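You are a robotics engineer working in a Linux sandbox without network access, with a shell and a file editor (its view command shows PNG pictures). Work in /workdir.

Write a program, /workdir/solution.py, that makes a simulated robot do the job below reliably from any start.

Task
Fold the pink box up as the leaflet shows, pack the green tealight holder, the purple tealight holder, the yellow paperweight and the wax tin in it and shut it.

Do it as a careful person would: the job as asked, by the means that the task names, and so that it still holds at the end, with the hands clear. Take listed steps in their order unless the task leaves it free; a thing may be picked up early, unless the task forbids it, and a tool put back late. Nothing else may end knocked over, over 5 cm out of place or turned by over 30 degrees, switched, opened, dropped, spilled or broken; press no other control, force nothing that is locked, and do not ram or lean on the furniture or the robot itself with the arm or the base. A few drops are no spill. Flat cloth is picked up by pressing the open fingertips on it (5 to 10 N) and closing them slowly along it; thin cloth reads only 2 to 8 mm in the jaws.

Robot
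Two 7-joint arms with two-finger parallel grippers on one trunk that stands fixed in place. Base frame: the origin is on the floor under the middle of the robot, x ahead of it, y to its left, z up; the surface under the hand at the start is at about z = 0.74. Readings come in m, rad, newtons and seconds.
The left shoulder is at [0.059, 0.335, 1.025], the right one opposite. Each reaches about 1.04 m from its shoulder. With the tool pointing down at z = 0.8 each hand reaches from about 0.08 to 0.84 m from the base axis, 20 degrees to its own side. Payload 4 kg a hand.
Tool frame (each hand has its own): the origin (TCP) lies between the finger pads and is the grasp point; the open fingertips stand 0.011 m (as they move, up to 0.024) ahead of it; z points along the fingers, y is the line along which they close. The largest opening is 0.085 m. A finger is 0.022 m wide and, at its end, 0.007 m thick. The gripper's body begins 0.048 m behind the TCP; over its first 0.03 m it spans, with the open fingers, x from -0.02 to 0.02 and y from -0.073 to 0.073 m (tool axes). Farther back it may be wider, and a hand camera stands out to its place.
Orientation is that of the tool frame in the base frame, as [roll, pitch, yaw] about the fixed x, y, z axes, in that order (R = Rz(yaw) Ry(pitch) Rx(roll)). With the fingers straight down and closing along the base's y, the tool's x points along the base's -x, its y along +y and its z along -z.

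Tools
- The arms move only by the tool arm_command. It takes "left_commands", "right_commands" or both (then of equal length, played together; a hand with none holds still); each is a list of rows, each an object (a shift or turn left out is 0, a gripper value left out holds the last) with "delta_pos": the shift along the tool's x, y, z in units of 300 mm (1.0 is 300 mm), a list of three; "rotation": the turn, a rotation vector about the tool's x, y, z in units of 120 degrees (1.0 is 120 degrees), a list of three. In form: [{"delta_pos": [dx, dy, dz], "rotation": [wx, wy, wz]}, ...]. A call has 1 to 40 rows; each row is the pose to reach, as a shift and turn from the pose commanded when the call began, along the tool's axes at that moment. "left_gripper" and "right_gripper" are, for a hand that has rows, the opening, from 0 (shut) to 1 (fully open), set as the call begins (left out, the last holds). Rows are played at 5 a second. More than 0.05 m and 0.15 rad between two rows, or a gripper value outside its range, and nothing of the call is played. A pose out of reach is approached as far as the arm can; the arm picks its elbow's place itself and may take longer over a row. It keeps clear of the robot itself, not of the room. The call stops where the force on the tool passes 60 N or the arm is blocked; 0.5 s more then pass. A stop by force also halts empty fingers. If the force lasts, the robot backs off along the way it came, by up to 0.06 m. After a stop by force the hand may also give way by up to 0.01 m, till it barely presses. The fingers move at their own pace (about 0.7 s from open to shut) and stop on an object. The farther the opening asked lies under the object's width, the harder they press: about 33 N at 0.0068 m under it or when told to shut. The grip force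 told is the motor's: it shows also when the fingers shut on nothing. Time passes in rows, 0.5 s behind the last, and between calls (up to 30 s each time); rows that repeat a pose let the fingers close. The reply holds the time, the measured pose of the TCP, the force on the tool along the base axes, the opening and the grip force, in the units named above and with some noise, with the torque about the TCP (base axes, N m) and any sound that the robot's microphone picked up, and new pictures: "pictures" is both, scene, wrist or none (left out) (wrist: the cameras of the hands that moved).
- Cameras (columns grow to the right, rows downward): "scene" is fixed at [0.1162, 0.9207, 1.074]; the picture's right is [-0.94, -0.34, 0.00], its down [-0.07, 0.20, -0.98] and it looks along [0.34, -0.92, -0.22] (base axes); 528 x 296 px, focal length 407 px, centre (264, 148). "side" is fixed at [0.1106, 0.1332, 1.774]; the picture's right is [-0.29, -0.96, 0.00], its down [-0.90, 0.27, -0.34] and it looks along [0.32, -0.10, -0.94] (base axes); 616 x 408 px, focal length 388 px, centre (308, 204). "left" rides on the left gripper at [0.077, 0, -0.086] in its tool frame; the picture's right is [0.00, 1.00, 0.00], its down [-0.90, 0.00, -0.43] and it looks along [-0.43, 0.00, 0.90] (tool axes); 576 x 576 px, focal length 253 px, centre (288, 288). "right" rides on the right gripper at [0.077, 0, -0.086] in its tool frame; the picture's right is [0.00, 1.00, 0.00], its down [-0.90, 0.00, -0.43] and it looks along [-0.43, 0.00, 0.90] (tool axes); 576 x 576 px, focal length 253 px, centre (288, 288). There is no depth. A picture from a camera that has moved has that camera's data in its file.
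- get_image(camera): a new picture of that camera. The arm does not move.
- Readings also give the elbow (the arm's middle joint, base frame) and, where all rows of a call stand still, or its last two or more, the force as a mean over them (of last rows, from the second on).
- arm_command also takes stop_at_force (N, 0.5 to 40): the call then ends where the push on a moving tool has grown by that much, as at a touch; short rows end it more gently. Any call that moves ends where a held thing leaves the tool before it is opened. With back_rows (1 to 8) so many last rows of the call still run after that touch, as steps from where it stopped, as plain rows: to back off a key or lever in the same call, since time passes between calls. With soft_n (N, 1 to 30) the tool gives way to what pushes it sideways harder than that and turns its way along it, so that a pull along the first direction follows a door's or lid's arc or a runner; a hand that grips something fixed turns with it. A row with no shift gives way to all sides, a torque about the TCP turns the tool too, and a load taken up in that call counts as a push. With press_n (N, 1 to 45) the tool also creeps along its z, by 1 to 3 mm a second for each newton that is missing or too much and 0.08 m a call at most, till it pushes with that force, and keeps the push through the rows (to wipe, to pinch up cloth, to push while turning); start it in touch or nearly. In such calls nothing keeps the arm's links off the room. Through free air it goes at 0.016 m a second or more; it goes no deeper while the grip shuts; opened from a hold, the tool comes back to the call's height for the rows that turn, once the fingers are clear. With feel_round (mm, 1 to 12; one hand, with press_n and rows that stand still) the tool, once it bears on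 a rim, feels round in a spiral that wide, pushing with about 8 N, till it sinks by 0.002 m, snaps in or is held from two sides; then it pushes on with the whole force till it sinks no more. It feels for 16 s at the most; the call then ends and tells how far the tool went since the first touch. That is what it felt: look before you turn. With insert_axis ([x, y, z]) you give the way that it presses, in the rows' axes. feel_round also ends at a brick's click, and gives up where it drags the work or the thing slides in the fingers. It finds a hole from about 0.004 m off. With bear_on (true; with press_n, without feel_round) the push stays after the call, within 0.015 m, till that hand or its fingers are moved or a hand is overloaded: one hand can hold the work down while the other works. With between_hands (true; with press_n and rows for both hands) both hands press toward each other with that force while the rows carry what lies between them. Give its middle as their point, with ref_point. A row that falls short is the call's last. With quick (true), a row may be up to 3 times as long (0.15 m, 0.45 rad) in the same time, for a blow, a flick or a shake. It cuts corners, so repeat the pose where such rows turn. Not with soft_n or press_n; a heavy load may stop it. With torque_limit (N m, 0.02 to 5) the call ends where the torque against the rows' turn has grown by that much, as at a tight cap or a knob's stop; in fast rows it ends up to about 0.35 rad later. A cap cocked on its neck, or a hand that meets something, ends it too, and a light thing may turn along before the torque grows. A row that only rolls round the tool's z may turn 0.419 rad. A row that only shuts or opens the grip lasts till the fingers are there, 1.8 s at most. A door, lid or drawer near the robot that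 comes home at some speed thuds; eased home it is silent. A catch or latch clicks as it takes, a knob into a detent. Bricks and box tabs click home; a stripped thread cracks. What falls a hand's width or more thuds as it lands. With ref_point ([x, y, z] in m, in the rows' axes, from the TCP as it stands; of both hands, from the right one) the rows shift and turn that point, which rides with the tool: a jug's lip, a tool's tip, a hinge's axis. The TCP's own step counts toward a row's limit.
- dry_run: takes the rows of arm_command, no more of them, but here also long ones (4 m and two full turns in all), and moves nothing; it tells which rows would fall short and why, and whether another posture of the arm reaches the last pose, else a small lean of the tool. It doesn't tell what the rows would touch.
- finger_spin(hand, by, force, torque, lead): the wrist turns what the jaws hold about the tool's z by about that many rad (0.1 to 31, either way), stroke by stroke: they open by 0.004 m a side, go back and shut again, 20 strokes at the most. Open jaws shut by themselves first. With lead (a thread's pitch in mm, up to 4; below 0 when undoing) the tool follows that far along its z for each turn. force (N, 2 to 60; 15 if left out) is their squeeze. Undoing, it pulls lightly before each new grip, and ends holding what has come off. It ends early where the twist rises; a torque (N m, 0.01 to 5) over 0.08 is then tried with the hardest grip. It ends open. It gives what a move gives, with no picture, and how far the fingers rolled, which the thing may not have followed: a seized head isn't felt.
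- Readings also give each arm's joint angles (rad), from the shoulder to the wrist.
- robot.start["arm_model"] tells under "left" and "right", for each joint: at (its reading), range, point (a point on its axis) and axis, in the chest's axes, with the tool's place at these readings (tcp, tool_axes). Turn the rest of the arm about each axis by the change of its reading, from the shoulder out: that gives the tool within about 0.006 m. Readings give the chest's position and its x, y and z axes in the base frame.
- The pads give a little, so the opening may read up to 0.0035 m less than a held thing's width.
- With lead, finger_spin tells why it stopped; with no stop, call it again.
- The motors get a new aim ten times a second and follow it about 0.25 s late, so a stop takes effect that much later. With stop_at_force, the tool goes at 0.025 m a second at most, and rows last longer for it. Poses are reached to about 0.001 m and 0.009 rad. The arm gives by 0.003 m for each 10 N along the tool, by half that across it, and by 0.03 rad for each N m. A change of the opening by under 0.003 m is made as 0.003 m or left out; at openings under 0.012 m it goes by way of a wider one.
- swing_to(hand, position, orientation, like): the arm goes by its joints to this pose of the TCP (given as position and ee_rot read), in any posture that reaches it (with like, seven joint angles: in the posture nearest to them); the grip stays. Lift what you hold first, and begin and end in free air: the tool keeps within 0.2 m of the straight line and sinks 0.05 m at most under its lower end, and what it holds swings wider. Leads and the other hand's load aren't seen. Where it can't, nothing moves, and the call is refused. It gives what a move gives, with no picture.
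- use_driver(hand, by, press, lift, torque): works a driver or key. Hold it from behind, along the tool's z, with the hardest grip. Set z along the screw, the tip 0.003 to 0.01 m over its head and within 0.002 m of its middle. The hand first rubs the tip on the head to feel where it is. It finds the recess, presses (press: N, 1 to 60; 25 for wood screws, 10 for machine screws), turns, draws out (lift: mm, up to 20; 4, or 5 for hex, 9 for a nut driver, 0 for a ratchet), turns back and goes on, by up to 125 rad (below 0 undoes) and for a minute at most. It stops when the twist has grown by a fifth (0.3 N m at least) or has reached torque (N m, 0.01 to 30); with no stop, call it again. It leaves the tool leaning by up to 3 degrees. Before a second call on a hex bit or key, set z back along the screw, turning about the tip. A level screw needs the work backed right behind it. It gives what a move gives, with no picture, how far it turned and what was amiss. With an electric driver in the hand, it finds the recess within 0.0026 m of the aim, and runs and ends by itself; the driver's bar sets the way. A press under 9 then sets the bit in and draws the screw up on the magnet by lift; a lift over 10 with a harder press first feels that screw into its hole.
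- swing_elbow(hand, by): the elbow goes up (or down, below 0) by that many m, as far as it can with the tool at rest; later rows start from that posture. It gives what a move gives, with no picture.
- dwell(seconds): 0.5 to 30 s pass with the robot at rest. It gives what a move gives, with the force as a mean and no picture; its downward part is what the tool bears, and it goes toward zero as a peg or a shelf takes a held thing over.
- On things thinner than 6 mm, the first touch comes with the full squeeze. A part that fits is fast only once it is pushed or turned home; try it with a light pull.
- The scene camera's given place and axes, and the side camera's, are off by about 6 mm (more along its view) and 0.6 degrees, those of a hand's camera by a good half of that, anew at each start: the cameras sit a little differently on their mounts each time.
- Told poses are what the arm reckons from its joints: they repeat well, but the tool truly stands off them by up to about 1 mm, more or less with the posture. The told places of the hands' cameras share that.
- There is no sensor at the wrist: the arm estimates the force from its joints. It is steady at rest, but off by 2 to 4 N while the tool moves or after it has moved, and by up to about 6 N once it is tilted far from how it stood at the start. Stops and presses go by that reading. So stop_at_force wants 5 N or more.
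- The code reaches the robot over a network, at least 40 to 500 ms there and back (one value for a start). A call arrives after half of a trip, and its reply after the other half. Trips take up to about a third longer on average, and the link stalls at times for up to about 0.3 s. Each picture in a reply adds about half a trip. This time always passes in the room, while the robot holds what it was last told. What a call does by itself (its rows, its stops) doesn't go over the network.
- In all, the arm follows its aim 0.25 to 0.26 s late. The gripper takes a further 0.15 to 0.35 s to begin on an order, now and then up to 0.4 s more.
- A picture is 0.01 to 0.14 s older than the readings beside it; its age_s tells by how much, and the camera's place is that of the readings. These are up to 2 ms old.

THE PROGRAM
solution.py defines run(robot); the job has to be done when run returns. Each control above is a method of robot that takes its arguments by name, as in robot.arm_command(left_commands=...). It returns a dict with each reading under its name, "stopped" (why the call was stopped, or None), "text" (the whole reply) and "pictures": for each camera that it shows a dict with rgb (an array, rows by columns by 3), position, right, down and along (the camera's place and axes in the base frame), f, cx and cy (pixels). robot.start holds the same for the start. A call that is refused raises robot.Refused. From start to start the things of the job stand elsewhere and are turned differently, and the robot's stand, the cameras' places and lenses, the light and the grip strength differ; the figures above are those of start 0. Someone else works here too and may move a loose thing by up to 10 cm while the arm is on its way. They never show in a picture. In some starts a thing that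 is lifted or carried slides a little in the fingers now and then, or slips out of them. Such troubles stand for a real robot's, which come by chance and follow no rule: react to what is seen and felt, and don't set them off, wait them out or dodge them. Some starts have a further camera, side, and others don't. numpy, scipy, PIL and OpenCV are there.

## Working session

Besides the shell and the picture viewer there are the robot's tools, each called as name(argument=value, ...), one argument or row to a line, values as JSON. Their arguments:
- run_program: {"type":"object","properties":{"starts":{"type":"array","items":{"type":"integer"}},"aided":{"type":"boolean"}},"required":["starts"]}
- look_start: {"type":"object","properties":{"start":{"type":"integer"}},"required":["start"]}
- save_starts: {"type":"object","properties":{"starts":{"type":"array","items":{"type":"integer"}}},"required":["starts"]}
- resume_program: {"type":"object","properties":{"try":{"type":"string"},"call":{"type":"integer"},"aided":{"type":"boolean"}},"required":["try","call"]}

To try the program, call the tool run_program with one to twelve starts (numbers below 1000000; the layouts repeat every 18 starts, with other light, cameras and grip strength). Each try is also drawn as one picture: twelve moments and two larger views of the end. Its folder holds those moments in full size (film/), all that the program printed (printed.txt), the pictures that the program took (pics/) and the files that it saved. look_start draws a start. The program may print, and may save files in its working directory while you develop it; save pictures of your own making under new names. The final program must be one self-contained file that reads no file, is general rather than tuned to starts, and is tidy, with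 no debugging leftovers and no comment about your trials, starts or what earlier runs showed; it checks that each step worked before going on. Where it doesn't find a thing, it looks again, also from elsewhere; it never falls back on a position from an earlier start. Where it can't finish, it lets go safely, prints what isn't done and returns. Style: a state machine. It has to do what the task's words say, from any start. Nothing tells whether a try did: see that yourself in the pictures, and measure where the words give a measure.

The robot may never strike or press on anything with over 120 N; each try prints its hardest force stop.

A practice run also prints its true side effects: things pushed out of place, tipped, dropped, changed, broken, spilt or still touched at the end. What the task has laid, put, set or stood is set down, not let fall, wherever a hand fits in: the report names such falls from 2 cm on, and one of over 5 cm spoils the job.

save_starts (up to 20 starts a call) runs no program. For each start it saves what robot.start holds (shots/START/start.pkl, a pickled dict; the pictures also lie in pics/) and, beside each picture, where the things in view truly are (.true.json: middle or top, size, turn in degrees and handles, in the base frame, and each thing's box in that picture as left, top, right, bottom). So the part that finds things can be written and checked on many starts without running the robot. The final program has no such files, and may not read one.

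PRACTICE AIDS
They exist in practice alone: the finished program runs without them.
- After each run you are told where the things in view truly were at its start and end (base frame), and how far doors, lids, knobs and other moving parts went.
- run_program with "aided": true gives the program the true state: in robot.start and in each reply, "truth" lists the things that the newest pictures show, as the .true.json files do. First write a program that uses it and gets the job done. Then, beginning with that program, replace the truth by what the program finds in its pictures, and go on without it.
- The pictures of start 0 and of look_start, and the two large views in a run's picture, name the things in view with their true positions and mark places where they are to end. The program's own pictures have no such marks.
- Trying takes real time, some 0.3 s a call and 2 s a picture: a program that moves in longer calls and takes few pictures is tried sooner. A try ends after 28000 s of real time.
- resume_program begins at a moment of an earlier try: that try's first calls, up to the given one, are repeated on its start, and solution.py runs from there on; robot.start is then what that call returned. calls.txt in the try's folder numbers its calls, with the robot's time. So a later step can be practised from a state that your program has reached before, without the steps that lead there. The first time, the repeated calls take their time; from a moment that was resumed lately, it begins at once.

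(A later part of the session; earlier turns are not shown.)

run_program(
  starts=[105,244,209,208,235,207],
  aided=true,
)

```text
start 105: the program ran to its end; ended at 1279 s after 564 calls; force stops 0; side effects: none; picture: runs/072_start105/film.png
truly, at the start (base frame, m): pink box middle [0.578, 0.003, 0.741], turned -51.0 degrees; green tealight holder middle [0.419, 0.12, 0.751], turned -158.0 degrees; pink box inside top [0.579, 0.005, 0.743], turned -51.0 degrees; purple tealight holder middle [0.774, -0.147, 0.751], turned -26.0 degrees; yellow paperweight middle [0.743, -0.251, 0.749], turned -99.0 degrees; wax tin middle [0.445, 0.229, 0.749], turned 24.0 degrees; pink box right front ear middle [0.573, -0.144, 0.741], turned to -0.0 degrees (shut 90.0, open 0.0); pink box inner wall middle [0.461, -0.093, 0.741], turned to -0.0 degrees (shut 90.0, open 0.0); pink box wall top middle [0.482, -0.075, 0.741], turned to -0.0 degrees (shut 90.0, open 0.0); pink box front wall middle [0.503, -0.058, 0.741], turned to -0.0 degrees (shut 90.0, open 0.0); pink box right side middle [0.648, -0.082, 0.741], turned to 0.0 degrees (shut 90.0, open 0.0); pink box left back ear middle [0.581, 0.15, 0.741], turned to 0.0 degrees (shut 90.0, open 0.0); pink box left side middle [0.507, 0.089, 0.741], turned to 0.0 degrees (shut 90.0, open 0.0); pink box left lid wing middle [0.661, 0.202, 0.741], turned to 0.0 degrees (shut 90.0, open 0.0); pink box left front ear middle [0.432, 0.027, 0.741], turned to -0.0 degrees (shut 90.0, open 0.0); pink box back wall middle [0.652, 0.065, 0.741], turned to -0.0 degrees (shut 90.0, open 0.0)
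truly, at the end (base frame, m): pink box middle [0.48, -0.063, 0.741], turned -52.0 degrees; green tealight holder middle [0.524, -0.071, 0.754], turned -119.0 degrees; pink box inside top [0.482, -0.062, 0.743], turned -52.0 degrees; purple tealight holder middle [0.482, -0.104, 0.754], turned 45.0 degrees; yellow paperweight middle [0.438, -0.05, 0.752], turned -82.0 degrees; wax tin middle [0.481, -0.017, 0.752], turned 32.0 degrees; pink box left back ear middle [0.498, 0.025, 0.766], turned to 89.8 degrees (shut 90.0, open 0.0); pink box left lid wing middle [0.433, 0.004, 0.77], turned to 88.8 degrees (shut 90.0, open 0.0); pink box left side middle [0.427, 0.005, 0.766], turned to 89.4 degrees (shut 90.0, open 0.0); pink box right side middle [0.534, -0.132, 0.766], turned to 89.4 degrees (shut 90.0, open 0.0); pink box wall top middle [0.426, -0.106, 0.791], turned to 87.4 degrees (shut 90.0, open 0.0); pink box right lid wing middle [0.535, -0.126, 0.77], turned to 88.5 degrees (shut 90.0, open 0.0); pink box front wall middle [0.424, -0.108, 0.766], turned to 89.4 degrees (shut 90.0, open 0.0); pink box inner wall middle [0.429, -0.103, 0.767], turned to 91.7 degrees (shut 90.0, open 0.0); pink box lid flap middle [0.433, -0.1, 0.767], turned to 86.0 degrees (shut 90.0, open 0.0); pink box back wall middle [0.538, -0.019, 0.766], turned to 87.7 degrees (shut 90.0, open 0.0)
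truly, parts that move: pink box right front ear turns from 90 (shut) to 0 (open) degrees: -0 at the start, -0.9 to 161.8 on the way, 89.6 at the end; pink box inner wall turns from 90 (shut) to 0 (open) degrees: -0 at the start, -0 to 137.3 on the way, 91.7 at the end; pink box wall top turns from 90 (shut) to 0 (open) degrees: -0 at the start, -0 to 90.1 on the way, 87.4 at the end; pink box front wall turns from 90 (shut) to 0 (open) degrees: -0 at the start, -0.1 to 90.6 on the way, 89.4 at the end; pink box right side turns from 90 (shut) to 0 (open) degrees: 0 at the start, 0 to 134.6 on the way, 89.4 at the end; pink box left back ear turns from 90 (shut) to 0 (open) degrees: 0 at the start, -3.2 to 162 on the way, 89.8 at the end; pink box left side turns from 90 (shut) to 0 (open) degrees: 0 at the start, 0 to 136.4 on the way, 89.4 at the end; pink box left lid wing turns from 90 (shut) to 0 (open) degrees: 0 at the start, 0 to 170.4 on the way, 88.8 at the end
0#19 1#44 2 #54 TROUBLE Ls=69 LF=-1 LB=-1 [0.578, 0.003, 0.741] -51.0 0 
Could not fold up the other side: the box is not seen where it should be.
stock#71 2 #81 TROUBLE Ls=69 LF=-1 LB=-1 [0.575, 0.004, 0.741] -51.0 0 
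Could not fold up the other side: the box is not seen where it should be.
stock#98 2#123 3 #141 TROUBLE Ls=69 Rs=69 RF=87 [0.571, 0.005, 0.741] -51.0 0 
Could not fold in two ears: the box is not seen where it should be.
stock#158 3#179 4#209 5#268 6#284 7#306 8#335 9#364 10#389 11#401 12 #412 TROUBLE Ls=89 Rs=89 LF=90 RF=90 LB=94 RB=88 fw=89 top=88 in=91 bw=33 flap=55 Lw=89 Rw=89 [0.489, -0.057, 0.741] -51.0 0 
Could not pack the green tealight holder: the green tealight holder is not between the fingers.
stock#428 12#448 13 #457 TROUBLE Ls=89 Rs=89 LF=90 RF=90 LB=94 RB=88 fw=89 top=88 in=91 bw=33 flap=55 Lw=89 Rw=89 [0.489, -0.057, 0.741] -51.0 0 
Could not pack the purple tealight holder: the purple tealight holder is not between the fingers.
stock#473 13#492 14#511 15#531 16#564 The box is folded, packed and shut.
Ls=89 Rs=89 LF=90 RF=90 LB=90 RB=90 fw=89 top=87 in=92 bw=88 lid=94 flap=86 Lw=89 Rw=88 [0.48, -0.063, 0.741] -52.0 0 [('gre', [33.0, 31.0, 14.0], 0), ('pur', [33.0, -23.0, 14.0], 0), ('yel', [-36.0, -24.0, 12.0], 0), ('wax', [-36.0, 30.0, 12.0], 0)]

start 244: the program ran to its end; ended at 912 s after 427 calls; force stops 0; side effects: none; picture: runs/072_start244/film.png
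truly, at the start (base frame, m): pink box middle [0.507, 0.036, 0.741], turned -84.0 degrees; green tealight holder middle [0.431, 0.243, 0.751], turned 161.0 degrees; pink box inside top [0.509, 0.036, 0.743], turned -84.0 degrees; purple tealight holder middle [0.62, -0.222, 0.751], turned -137.0 degrees; yellow paperweight middle [0.516, -0.297, 0.749], turned -167.0 degrees; wax tin middle [0.579, 0.263, 0.749], turned 124.0 degrees; pink box left side middle [0.495, 0.146, 0.741], turned to 0.0 degrees (shut 90.0, open 0.0); pink box left back ear middle [0.59, 0.157, 0.741], turned to 0.0 degrees (shut 90.0, open 0.0); pink box left front ear middle [0.398, 0.135, 0.741], turned to -0.0 degrees (shut 90.0, open 0.0); pink box right side middle [0.52, -0.075, 0.741], turned to 0.0 degrees (shut 90.0, open 0.0); pink box right front ear middle [0.423, -0.085, 0.741], turned to -0.0 degrees (shut 90.0, open 0.0); pink box right back ear middle [0.615, -0.064, 0.741], turned to 0.0 degrees (shut 90.0, open 0.0); pink box left lid wing middle [0.685, 0.157, 0.741], turned to 0.0 degrees (shut 90.0, open 0.0); pink box back wall middle [0.603, 0.047, 0.741], turned to -0.0 degrees (shut 90.0, open 0.0); pink box front wall middle [0.412, 0.025, 0.741], turned to -0.0 degrees (shut 90.0, open 0.0); pink box wall top middle [0.384, 0.022, 0.741], turned to -0.0 degrees (shut 90.0, open 0.0)
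truly, at the end (base frame, m): pink box middle [0.408, 0.026, 0.741], turned -84.0 degrees; green tealight holder middle [0.441, -0.003, 0.754], turned 150.0 degrees; pink box inside top [0.409, 0.026, 0.743], turned -84.0 degrees; purple tealight holder middle [0.384, -0.01, 0.754], turned -116.0 degrees; wax tin middle [0.437, 0.063, 0.752], turned 115.0 degrees; pink box left lid wing middle [0.402, 0.108, 0.77], turned to 89.6 degrees (shut 90.0, open 0.0); pink box left side middle [0.399, 0.112, 0.766], turned to 89.3 degrees (shut 90.0, open 0.0); pink box right side middle [0.416, -0.06, 0.766], turned to 89.3 degrees (shut 90.0, open 0.0); pink box right lid wing middle [0.418, -0.056, 0.77], turned to 88.7 degrees (shut 90.0, open 0.0); pink box left back ear middle [0.47, 0.092, 0.766], turned to 89.6 degrees (shut 90.0, open 0.0); pink box right front ear middle [0.345, -0.038, 0.766], turned to 89.6 degrees (shut 90.0, open 0.0); pink box right back ear middle [0.481, -0.026, 0.766], turned to 89.6 degrees (shut 90.0, open 0.0); pink box left front ear middle [0.334, 0.077, 0.766], turned to 89.6 degrees (shut 90.0, open 0.0); pink box lid middle [0.413, 0.026, 0.789], turned to 91.7 degrees (shut 90.0, open 0.0); pink box wall top middle [0.339, 0.019, 0.791], turned to 83.5 degrees (shut 90.0, open 0.0); folded teal t-shirt middle [0.496, -0.495, 0.771], turned -89.0 degrees
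truly, parts that move: pink box left side turns from 90 (shut) to 0 (open) degrees: 0 at the start, 0 to 135.7 on the way, 89.3 at the end; pink box left back ear turns from 90 (shut) to 0 (open) degrees: 0 at the start, -2.1 to 162.9 on the way, 89.6 at the end; pink box left front ear turns from 90 (shut) to 0 (open) degrees: -0 at the start, -2.2 to 161.3 on the way, 89.6 at the end; pink box right side turns from 90 (shut) to 0 (open) degrees: 0 at the start, 0 to 135.5 on the way, 89.3 at the end; pink box right front ear turns from 90 (shut) to 0 (open) degrees: -0 at the start, -1.9 to 160.6 on the way, 89.6 at the end; pink box right back ear turns from 90 (shut) to 0 (open) degrees: 0 at the start, -1.9 to 161.7 on the way, 89.6 at the end; pink box left lid wing turns from 90 (shut) to 0 (open) degrees: 0 at the start, 0 to 172 on the way, 89.6 at the end; pink box back wall turns from 90 (shut) to 0 (open) degrees: -0 at the start, -1.3 to 90.5 on the way, 89.7 at the end
0#19 1#43 2#68 3#96 4#123 5#179 6#195 7#217 8#246 9#275 10#300 11#313 12#333 13#353 14#372 15#392 16#427 The box is folded, packed and shut.
Ls=89 Rs=89 LF=90 RF=90 LB=90 RB=90 fw=89 top=84 in=96 bw=90 lid=92 flap=88 Lw=90 Rw=89 [0.408, 0.026, 0.741] -84.0 0 [('gre', [30.0, 31.0, 14.0], 0), ('pur', [32.0, -26.0, 14.0], 0), ('yel', [-37.0, -21.0, 12.0], 0), ('wax', [-36.0, 33.0, 12.0], 0)]

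start 209: the program ran to its end; ended at 1070 s after 427 calls; force stops 0; side effects: none; picture: runs/072_start209/film.png
truly, at the start (base frame, m): pink box middle [0.493, -0.002, 0.741], turned -71.0 degrees; green tealight holder middle [0.379, 0.303, 0.751], turned 111.0 degrees; pink box inside top [0.494, -0.001, 0.743], turned -71.0 degrees; purple tealight holder middle [0.698, -0.126, 0.751], turned -175.0 degrees; yellow paperweight middle [0.651, -0.269, 0.749], turned -55.0 degrees; wax tin middle [0.512, 0.289, 0.749], turned -155.0 degrees; pink box right side middle [0.528, -0.107, 0.741], turned to 0.0 degrees (shut 90.0, open 0.0); pink box right front ear middle [0.436, -0.138, 0.741], turned to -0.0 degrees (shut 90.0, open 0.0); pink box right back ear middle [0.619, -0.076, 0.741], turned to 0.0 degrees (shut 90.0, open 0.0); pink box front wall middle [0.401, -0.033, 0.741], turned to -0.0 degrees (shut 90.0, open 0.0); pink box wall top middle [0.375, -0.042, 0.741], turned to -0.0 degrees (shut 90.0, open 0.0); pink box inner wall middle [0.349, -0.051, 0.741], turned to 0.0 degrees (shut 90.0, open 0.0); pink box back wall middle [0.584, 0.029, 0.741], turned to -0.0 degrees (shut 90.0, open 0.0); pink box left back ear middle [0.548, 0.134, 0.741], turned to 0.0 degrees (shut 90.0, open 0.0); pink box right lid wing middle [0.705, -0.036, 0.741], turned to 0.0 degrees (shut 90.0, open 0.0); pink box left side middle [0.457, 0.103, 0.741], turned to 0.0 degrees (shut 90.0, open 0.0)
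truly, at the end (base frame, m): pink box middle [0.401, -0.026, 0.741], turned -72.0 degrees; green tealight holder middle [0.442, -0.046, 0.754], turned 115.0 degrees; pink box inside top [0.402, -0.025, 0.743], turned -72.0 degrees; purple tealight holder middle [0.387, -0.065, 0.754], turned -156.0 degrees; yellow paperweight middle [0.369, 0.001, 0.752], turned 19.0 degrees; wax tin middle [0.42, 0.016, 0.752], turned -152.0 degrees; folded teal t-shirt middle [0.446, -0.445, 0.771], turned -89.0 degrees; folded teal t-shirt middle [0.449, -0.44, 0.75], turned -91.0 degrees; pink box right side middle [0.428, -0.108, 0.766], turned to 89.4 degrees (shut 90.0, open 0.0); pink box right lid wing middle [0.429, -0.102, 0.77], turned to 90.6 degrees (shut 90.0, open 0.0); pink box left lid wing middle [0.377, 0.053, 0.77], turned to 90.5 degrees (shut 90.0, open 0.0); pink box left side middle [0.374, 0.057, 0.766], turned to 89.4 degrees (shut 90.0, open 0.0); pink box left back ear middle [0.447, 0.052, 0.766], turned to 89.7 degrees (shut 90.0, open 0.0); pink box right front ear middle [0.354, -0.102, 0.766], turned to 89.6 degrees (shut 90.0, open 0.0); pink box right back ear middle [0.484, -0.06, 0.766], turned to 89.7 degrees (shut 90.0, open 0.0); pink box wall top middle [0.336, -0.047, 0.791], turned to 86.3 degrees (shut 90.0, open 0.0)
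truly, parts that move: pink box right side turns from 90 (shut) to 0 (open) degrees: 0 at the start, 0 to 135 on the way, 89.4 at the end; pink box right front ear turns from 90 (shut) to 0 (open) degrees: -0 at the start, -1.3 to 159.7 on the way, 89.6 at the end; pink box right back ear turns from 90 (shut) to 0 (open) degrees: 0 at the start, -1.3 to 162.1 on the way, 89.7 at the end; pink box front wall turns from 90 (shut) to 0 (open) degrees: -0 at the start, -0.1 to 90.6 on the way, 89.4 at the end; pink box wall top turns from 90 (shut) to 0 (open) degrees: -0 at the start, -0 to 88.8 on the way, 86.3 at the end; pink box inner wall turns from 90 (shut) to 0 (open) degrees: 0 at the start, 0 to 135.8 on the way, 92.9 at the end; pink box back wall turns from 90 (shut) to 0 (open) degrees: -0 at the start, -1.5 to 90.5 on the way, 90.2 at the end; pink box left back ear turns from 90 (shut) to 0 (open) degrees: 0 at the start, -1.8 to 161.6 on the way, 89.7 at the end
0#19 1#43 2#68 3#97 4#126 5#181 6#197 7#219 8#247 9#275 10#300 11#312 12#332 13#352 14#373 15#393 16#427 The box is folded, packed and shut.
Ls=89 Rs=89 LF=90 RF=90 LB=90 RB=90 fw=89 top=86 in=93 bw=90 lid=92 flap=88 Lw=90 Rw=91 [0.401, -0.026, 0.741] -72.0 0 [('gre', [34.0, 35.0, 14.0], 0), ('pur', [35.0, -23.0, 14.0], 0), ('yel', [-34.0, -19.0, 12.0], 0), ('wax', [-32.0, 34.0, 12.0], 0)]

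start 208: the program ran to its end; ended at 909 s after 425 calls; force stops 0; side effects: none; picture: runs/072_start208/film.png
truly, at the start (base frame, m): pink box middle [0.507, 0.036, 0.741], turned -84.0 degrees; green tealight holder middle [0.431, 0.243, 0.751], turned 161.0 degrees; pink box inside top [0.509, 0.036, 0.743], turned -84.0 degrees; purple tealight holder middle [0.62, -0.222, 0.751], turned -137.0 degrees; yellow paperweight middle [0.516, -0.297, 0.749], turned -167.0 degrees; wax tin middle [0.579, 0.263, 0.749], turned 124.0 degrees; pink box right side middle [0.52, -0.075, 0.741], turned to 0.0 degrees (shut 90.0, open 0.0); pink box right front ear middle [0.423, -0.085, 0.741], turned to -0.0 degrees (shut 90.0, open 0.0); pink box right back ear middle [0.615, -0.064, 0.741], turned to 0.0 degrees (shut 90.0, open 0.0); pink box left front ear middle [0.398, 0.135, 0.741], turned to -0.0 degrees (shut 90.0, open 0.0); pink box left side middle [0.495, 0.146, 0.741], turned to 0.0 degrees (shut 90.0, open 0.0); pink box front wall middle [0.412, 0.025, 0.741], turned to -0.0 degrees (shut 90.0, open 0.0); pink box wall top middle [0.384, 0.022, 0.741], turned to -0.0 degrees (shut 90.0, open 0.0); pink box right lid wing middle [0.708, -0.043, 0.741], turned to 0.0 degrees (shut 90.0, open 0.0); pink box back wall middle [0.603, 0.047, 0.741], turned to -0.0 degrees (shut 90.0, open 0.0); pink box inner wall middle [0.357, 0.019, 0.741], turned to -0.0 degrees (shut 90.0, open 0.0)
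truly, at the end (base frame, m): pink box middle [0.402, 0.024, 0.741], turned -83.0 degrees; green tealight holder middle [0.435, -0.003, 0.754], turned 152.0 degrees; pink box inside top [0.403, 0.025, 0.743], turned -83.0 degrees; purple tealight holder middle [0.381, -0.012, 0.754], turned -115.0 degrees; wax tin middle [0.429, 0.064, 0.752], turned 116.0 degrees; pink box right side middle [0.411, -0.062, 0.766], turned to 89.3 degrees (shut 90.0, open 0.0); pink box right lid wing middle [0.413, -0.057, 0.77], turned to 89.2 degrees (shut 90.0, open 0.0); pink box left lid wing middle [0.394, 0.106, 0.77], turned to 89.5 degrees (shut 90.0, open 0.0); pink box left side middle [0.392, 0.111, 0.766], turned to 89.3 degrees (shut 90.0, open 0.0); pink box left back ear middle [0.463, 0.091, 0.766], turned to 89.8 degrees (shut 90.0, open 0.0); pink box right front ear middle [0.34, -0.041, 0.766], turned to 89.6 degrees (shut 90.0, open 0.0); pink box right back ear middle [0.476, -0.027, 0.766], turned to 89.8 degrees (shut 90.0, open 0.0); pink box left front ear middle [0.327, 0.074, 0.766], turned to 89.6 degrees (shut 90.0, open 0.0); pink box lid middle [0.406, 0.025, 0.789], turned to 91.1 degrees (shut 90.0, open 0.0); pink box wall top middle [0.333, 0.017, 0.791], turned to 85.0 degrees (shut 90.0, open 0.0); folded teal t-shirt middle [0.496, -0.495, 0.771], turned -89.0 degrees
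truly, parts that move: pink box right side turns from 90 (shut) to 0 (open) degrees: 0 at the start, 0 to 135.4 on the way, 89.3 at the end; pink box right front ear turns from 90 (shut) to 0 (open) degrees: -0 at the start, -1.8 to 159.7 on the way, 89.6 at the end; pink box right back ear turns from 90 (shut) to 0 (open) degrees: 0 at the start, -1.8 to 162.2 on the way, 89.8 at the end; pink box left front ear turns from 90 (shut) to 0 (open) degrees: -0 at the start, -1.8 to 162 on the way, 89.6 at the end; pink box left side turns from 90 (shut) to 0 (open) degrees: 0 at the start, 0 to 135.4 on the way, 89.3 at the end; pink box front wall turns from 90 (shut) to 0 (open) degrees: -0 at the start, -0.1 to 90.7 on the way, 89.4 at the end; pink box wall top turns from 90 (shut) to 0 (open) degrees: -0 at the start, -0 to 87.5 on the way, 85 at the end; pink box right lid wing turns from 90 (shut) to 0 (open) degrees: 0 at the start, 0 to 170.6 on the way, 89.2 at the end
0#19 1#43 2#68 3#96 4#123 5#179 6#195 7#217 8#246 9#275 10#300 11#313 12#333 13#353 14#372 15#391 16#425 The box is folded, packed and shut.
Ls=89 Rs=89 LF=90 RF=90 LB=90 RB=90 fw=89 top=85 in=94 bw=90 lid=91 flap=89 Lw=90 Rw=89 [0.402, 0.024, 0.741] -83.0 0 [('gre', [30.0, 32.0, 14.0], 0), ('pur', [33.0, -23.0, 14.0], 0), ('yel', [-36.0, -21.0, 12.0], 0), ('wax', [-37.0, 34.0, 12.0], 0)]

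start 235: the program ran to its end; ended at 938 s after 428 calls; force stops 0; side effects: none; picture: runs/072_start235/film.png
truly, at the start (base frame, m): pink box middle [0.383, -0.089, 0.741], turned -72.0 degrees; green tealight holder middle [0.327, 0.182, 0.751], turned -39.0 degrees; pink box inside top [0.385, -0.089, 0.743], turned -72.0 degrees; purple tealight holder middle [0.329, -0.328, 0.751], turned -175.0 degrees; yellow paperweight middle [0.472, -0.32, 0.749], turned -117.0 degrees; wax tin middle [0.45, 0.141, 0.749], turned 143.0 degrees; pink box left lid wing middle [0.533, 0.065, 0.741], turned to 0.0 degrees (shut 90.0, open 0.0); pink box left back ear middle [0.44, 0.046, 0.741], turned to 0.0 degrees (shut 90.0, open 0.0); pink box lid middle [0.561, -0.031, 0.741], turned to -0.0 degrees (shut 90.0, open 0.0); pink box lid flap middle [0.643, -0.005, 0.741], turned to 0.0 degrees (shut 90.0, open 0.0); pink box back wall middle [0.474, -0.06, 0.741], turned to -0.0 degrees (shut 90.0, open 0.0); pink box left side middle [0.348, 0.016, 0.741], turned to 0.0 degrees (shut 90.0, open 0.0); pink box right side middle [0.417, -0.195, 0.741], turned to 0.0 degrees (shut 90.0, open 0.0); pink box right back ear middle [0.508, -0.165, 0.741], turned to 0.0 degrees (shut 90.0, open 0.0); pink box right front ear middle [0.325, -0.225, 0.741], turned to -0.0 degrees (shut 90.0, open 0.0); pink box right lid wing middle [0.595, -0.126, 0.741], turned to 0.0 degrees (shut 90.0, open 0.0)
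truly, at the end (base frame, m): pink box middle [0.36, -0.096, 0.741], turned -73.0 degrees; green tealight holder middle [0.401, -0.119, 0.754], turned -27.0 degrees; pink box inside top [0.361, -0.095, 0.743], turned -73.0 degrees; purple tealight holder middle [0.346, -0.134, 0.754], turned -157.0 degrees; yellow paperweight middle [0.328, -0.068, 0.752], turned -103.0 degrees; wax tin middle [0.379, -0.054, 0.752], turned 146.0 degrees; folded teal t-shirt middle [0.396, -0.545, 0.771], turned -89.0 degrees; pink box right side middle [0.385, -0.179, 0.766], turned to 89.3 degrees (shut 90.0, open 0.0); pink box right lid wing middle [0.386, -0.174, 0.77], turned to 89.4 degrees (shut 90.0, open 0.0); pink box left back ear middle [0.408, -0.019, 0.766], turned to 89.6 degrees (shut 90.0, open 0.0); folded teal t-shirt middle [0.399, -0.54, 0.75], turned -91.0 degrees; pink box left lid wing middle [0.338, -0.016, 0.77], turned to 89.1 degrees (shut 90.0, open 0.0); pink box left side middle [0.334, -0.013, 0.766], turned to 89.3 degrees (shut 90.0, open 0.0); pink box right front ear middle [0.311, -0.171, 0.766], turned to 89.6 degrees (shut 90.0, open 0.0); pink box right back ear middle [0.443, -0.132, 0.766], turned to 89.6 degrees (shut 90.0, open 0.0); pink box back wall middle [0.428, -0.075, 0.766], turned to 89.9 degrees (shut 90.0, open 0.0)
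truly, parts that move: pink box left lid wing turns from 90 (shut) to 0 (open) degrees: 0 at the start, 0 to 170.4 on the way, 89.1 at the end; pink box left back ear turns from 90 (shut) to 0 (open) degrees: 0 at the start, -3.4 to 161.8 on the way, 89.6 at the end; pink box lid turns from 90 (shut) to 0 (open) degrees: -0 at the start, -0.1 to 91.5 on the way, 91.5 at the end; pink box lid flap turns from 90 (shut) to 0 (open) degrees: 0 at the start, 0 to 114.2 on the way, 88.7 at the end; pink box back wall turns from 90 (shut) to 0 (open) degrees: -0 at the start, -1.2 to 90.5 on the way, 89.9 at the end; pink box left side turns from 90 (shut) to 0 (open) degrees: 0 at the start, 0 to 136.4 on the way, 89.3 at the end; pink box right side turns from 90 (shut) to 0 (open) degrees: 0 at the start, 0 to 135.6 on the way, 89.3 at the end; pink box right back ear turns from 90 (shut) to 0 (open) degrees: 0 at the start, -2.1 to 163.7 on the way, 89.6 at the end
0#19 1#44 2#69 3#97 4#127 5#185 6#202 7#223 8#251 9#279 10#304 11#316 12#336 13#356 14#375 15#395 16#428 The box is folded, packed and shut.
Ls=89 Rs=89 LF=90 RF=90 LB=90 RB=90 fw=89 top=86 in=93 bw=90 lid=92 flap=89 Lw=89 Rw=89 [0.36, -0.096, 0.741] -73.0 0 [('gre', [36.0, 33.0, 14.0], 0), ('pur', [34.0, -24.0, 14.0], 0), ('yel', [-34.0, -22.0, 12.0], 0), ('wax', [-33.0, 31.0, 12.0], 0)]

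start 207: the program ran to its end; ended at 1060 s after 438 calls; force stops 0; side effects: none; picture: runs/072_start207/film.png
truly, at the start (base frame, m): pink box middle [0.483, 0.058, 0.741], turned -77.0 degrees; green tealight holder middle [0.397, 0.323, 0.751], turned -176.0 degrees; pink box inside top [0.485, 0.058, 0.743], turned -77.0 degrees; purple tealight holder middle [0.321, -0.124, 0.751], turned -72.0 degrees; yellow paperweight middle [0.443, -0.169, 0.749], turned -160.0 degrees; wax tin middle [0.4, 0.241, 0.749], turned 48.0 degrees; pink box right side middle [0.509, -0.051, 0.741], turned to 0.0 degrees (shut 90.0, open 0.0); pink box right back ear middle [0.602, -0.028, 0.741], turned to 0.0 degrees (shut 90.0, open 0.0); pink box right front ear middle [0.414, -0.073, 0.741], turned to -0.0 degrees (shut 90.0, open 0.0); pink box back wall middle [0.577, 0.08, 0.741], turned to -0.0 degrees (shut 90.0, open 0.0); pink box right lid wing middle [0.692, 0.004, 0.741], turned to 0.0 degrees (shut 90.0, open 0.0); pink box front wall middle [0.39, 0.035, 0.741], turned to -0.0 degrees (shut 90.0, open 0.0); pink box left side middle [0.458, 0.166, 0.741], turned to 0.0 degrees (shut 90.0, open 0.0); pink box left back ear middle [0.551, 0.188, 0.741], turned to 0.0 degrees (shut 90.0, open 0.0); pink box wall top middle [0.363, 0.029, 0.741], turned to -0.0 degrees (shut 90.0, open 0.0); pink box inner wall middle [0.336, 0.023, 0.741], turned to -0.0 degrees (shut 90.0, open 0.0)
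truly, at the end (base frame, m): pink box middle [0.411, 0.04, 0.741], turned -76.0 degrees; green tealight holder middle [0.445, 0.017, 0.754], turned 169.0 degrees; pink box inside top [0.413, 0.04, 0.743], turned -76.0 degrees; purple tealight holder middle [0.395, 0.002, 0.754], turned -72.0 degrees; yellow paperweight middle [0.381, 0.068, 0.752], turned -168.0 degrees; wax tin middle [0.43, 0.084, 0.752], turned 47.0 degrees; pink box right side middle [0.432, -0.044, 0.766], turned to 89.8 degrees (shut 90.0, open 0.0); pink box left lid wing middle [0.395, 0.121, 0.77], turned to 90.0 degrees (shut 90.0, open 0.0); pink box right lid wing middle [0.436, -0.038, 0.77], turned to 89.9 degrees (shut 90.0, open 0.0); pink box left side middle [0.39, 0.124, 0.766], turned to 89.8 degrees (shut 90.0, open 0.0); pink box left back ear middle [0.463, 0.114, 0.766], turned to 89.4 degrees (shut 90.0, open 0.0); pink box right front ear middle [0.359, -0.032, 0.766], turned to 89.6 degrees (shut 90.0, open 0.0); folded teal t-shirt middle [0.446, -0.445, 0.771], turned -89.0 degrees; folded teal t-shirt middle [0.449, -0.441, 0.75], turned -91.0 degrees; pink box right back ear middle [0.492, 0.0, 0.766], turned to 89.4 degrees (shut 90.0, open 0.0); pink box wall top middle [0.344, 0.023, 0.791], turned to 87.3 degrees (shut 90.0, open 0.0)
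truly, parts that move: pink box right side turns from 90 (shut) to 0 (open) degrees: 0 at the start, 0 to 135.6 on the way, 89.8 at the end; pink box right back ear turns from 90 (shut) to 0 (open) degrees: 0 at the start, -2 to 161.8 on the way, 89.4 at the end; pink box right front ear turns from 90 (shut) to 0 (open) degrees: -0 at the start, -2 to 159.8 on the way, 89.6 at the end; pink box back wall turns from 90 (shut) to 0 (open) degrees: -0 at the start, -1.9 to 90.5 on the way, 87.5 at the end; pink box right lid wing turns from 90 (shut) to 0 (open) degrees: 0 at the start, 0 to 170.9 on the way, 89.9 at the end; pink box front wall turns from 90 (shut) to 0 (open) degrees: -0 at the start, -0.1 to 90.6 on the way, 89.4 at the end; pink box left side turns from 90 (shut) to 0 (open) degrees: 0 at the start, 0 to 135.8 on the way, 89.8 at the end; pink box left back ear turns from 90 (shut) to 0 (open) degrees: 0 at the start, -2.4 to 161.4 on the way, 89.4 at the end
0#19 1#43 2#68 3#96 4#124 5#193 6#209 7#232 8#260 9#288 10#313 11#326 12#346 13#366 14#385 15#404 16#438 The box is folded, packed and shut.
Ls=90 Rs=90 LF=90 RF=90 LB=89 RB=89 fw=89 top=87 in=92 bw=88 lid=94 flap=85 Lw=90 Rw=90 [0.411, 0.04, 0.741] -76.0 0 [('gre', [31.0, 26.0, 14.0], 0), ('pur', [33.0, -26.0, 14.0], 0), ('yel', [-34.0, -23.0, 12.0], 0), ('wax', [-38.0, 29.0, 12.0], 0)]
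```

```bash
cd /workdir && ls dev | head -80 && wc -l dev/p*.py && cat dev/final.sh && ls runs | tail -15
```

```text
_all.py
a.png
aid.py
arm1.py
arm2.py
b.png
bak10
bak11
bak12
bak13
bak14
bak15
bak16
bak8
bak9
col.py
comp.py
e1.py
e2.py
e3.py
e4.py
e5.py
e6.py
ed.py
film0.pkl
film1.pkl
film10.pkl
film11.pkl
film12.pkl
film13.pkl
film14.pkl
film15.pkl
film16.pkl
film17.pkl
film2.pkl
film3.pkl
film4.pkl
film5.pkl
film7.pkl
final.sh
fit0.py
fit1.py
kin.py
lay.py
lg.sh
lib0.py
loc.py
loc0.log
loc1.log
loc10.log
loc11.log
loc12.log
loc13.log
loc14.log
loc15.log
loc16.log
loc17.log
loc2.log
loc3.log
loc4.log
loc5.log
loc6.log
loc7.log
looks.py
m.py
mk.sh
mounts.py
out_a.txt
out_b.txt
p1.py
p2a.py
p2b.py
p3.py
p4.py
peek.py
rect.py
rs.sh
side0.png
side1.png
sim.py
  402 dev/p1.py
  100 dev/p2a.py
  287 dev/p2b.py
  790 dev/p3.py
   40 dev/p4.py
    8 dev/peek.py
 1627 total
#!/bin/bash
cd /workdir; cat dev/p1.py dev/p2a.py dev/p2b.py dev/p3.py dev/p4.py > solution.py; python3 -m py_compile solution.py; awk 'length>120{print FILENAME": "FNR": "length}' solution.py
068_start103
068_start104
068_start105
068_start106
068_start107
068_start108
068_start109
068_start110
068_start111
072_start105
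072_start207
072_start208
072_start209
072_start235
072_start244
```

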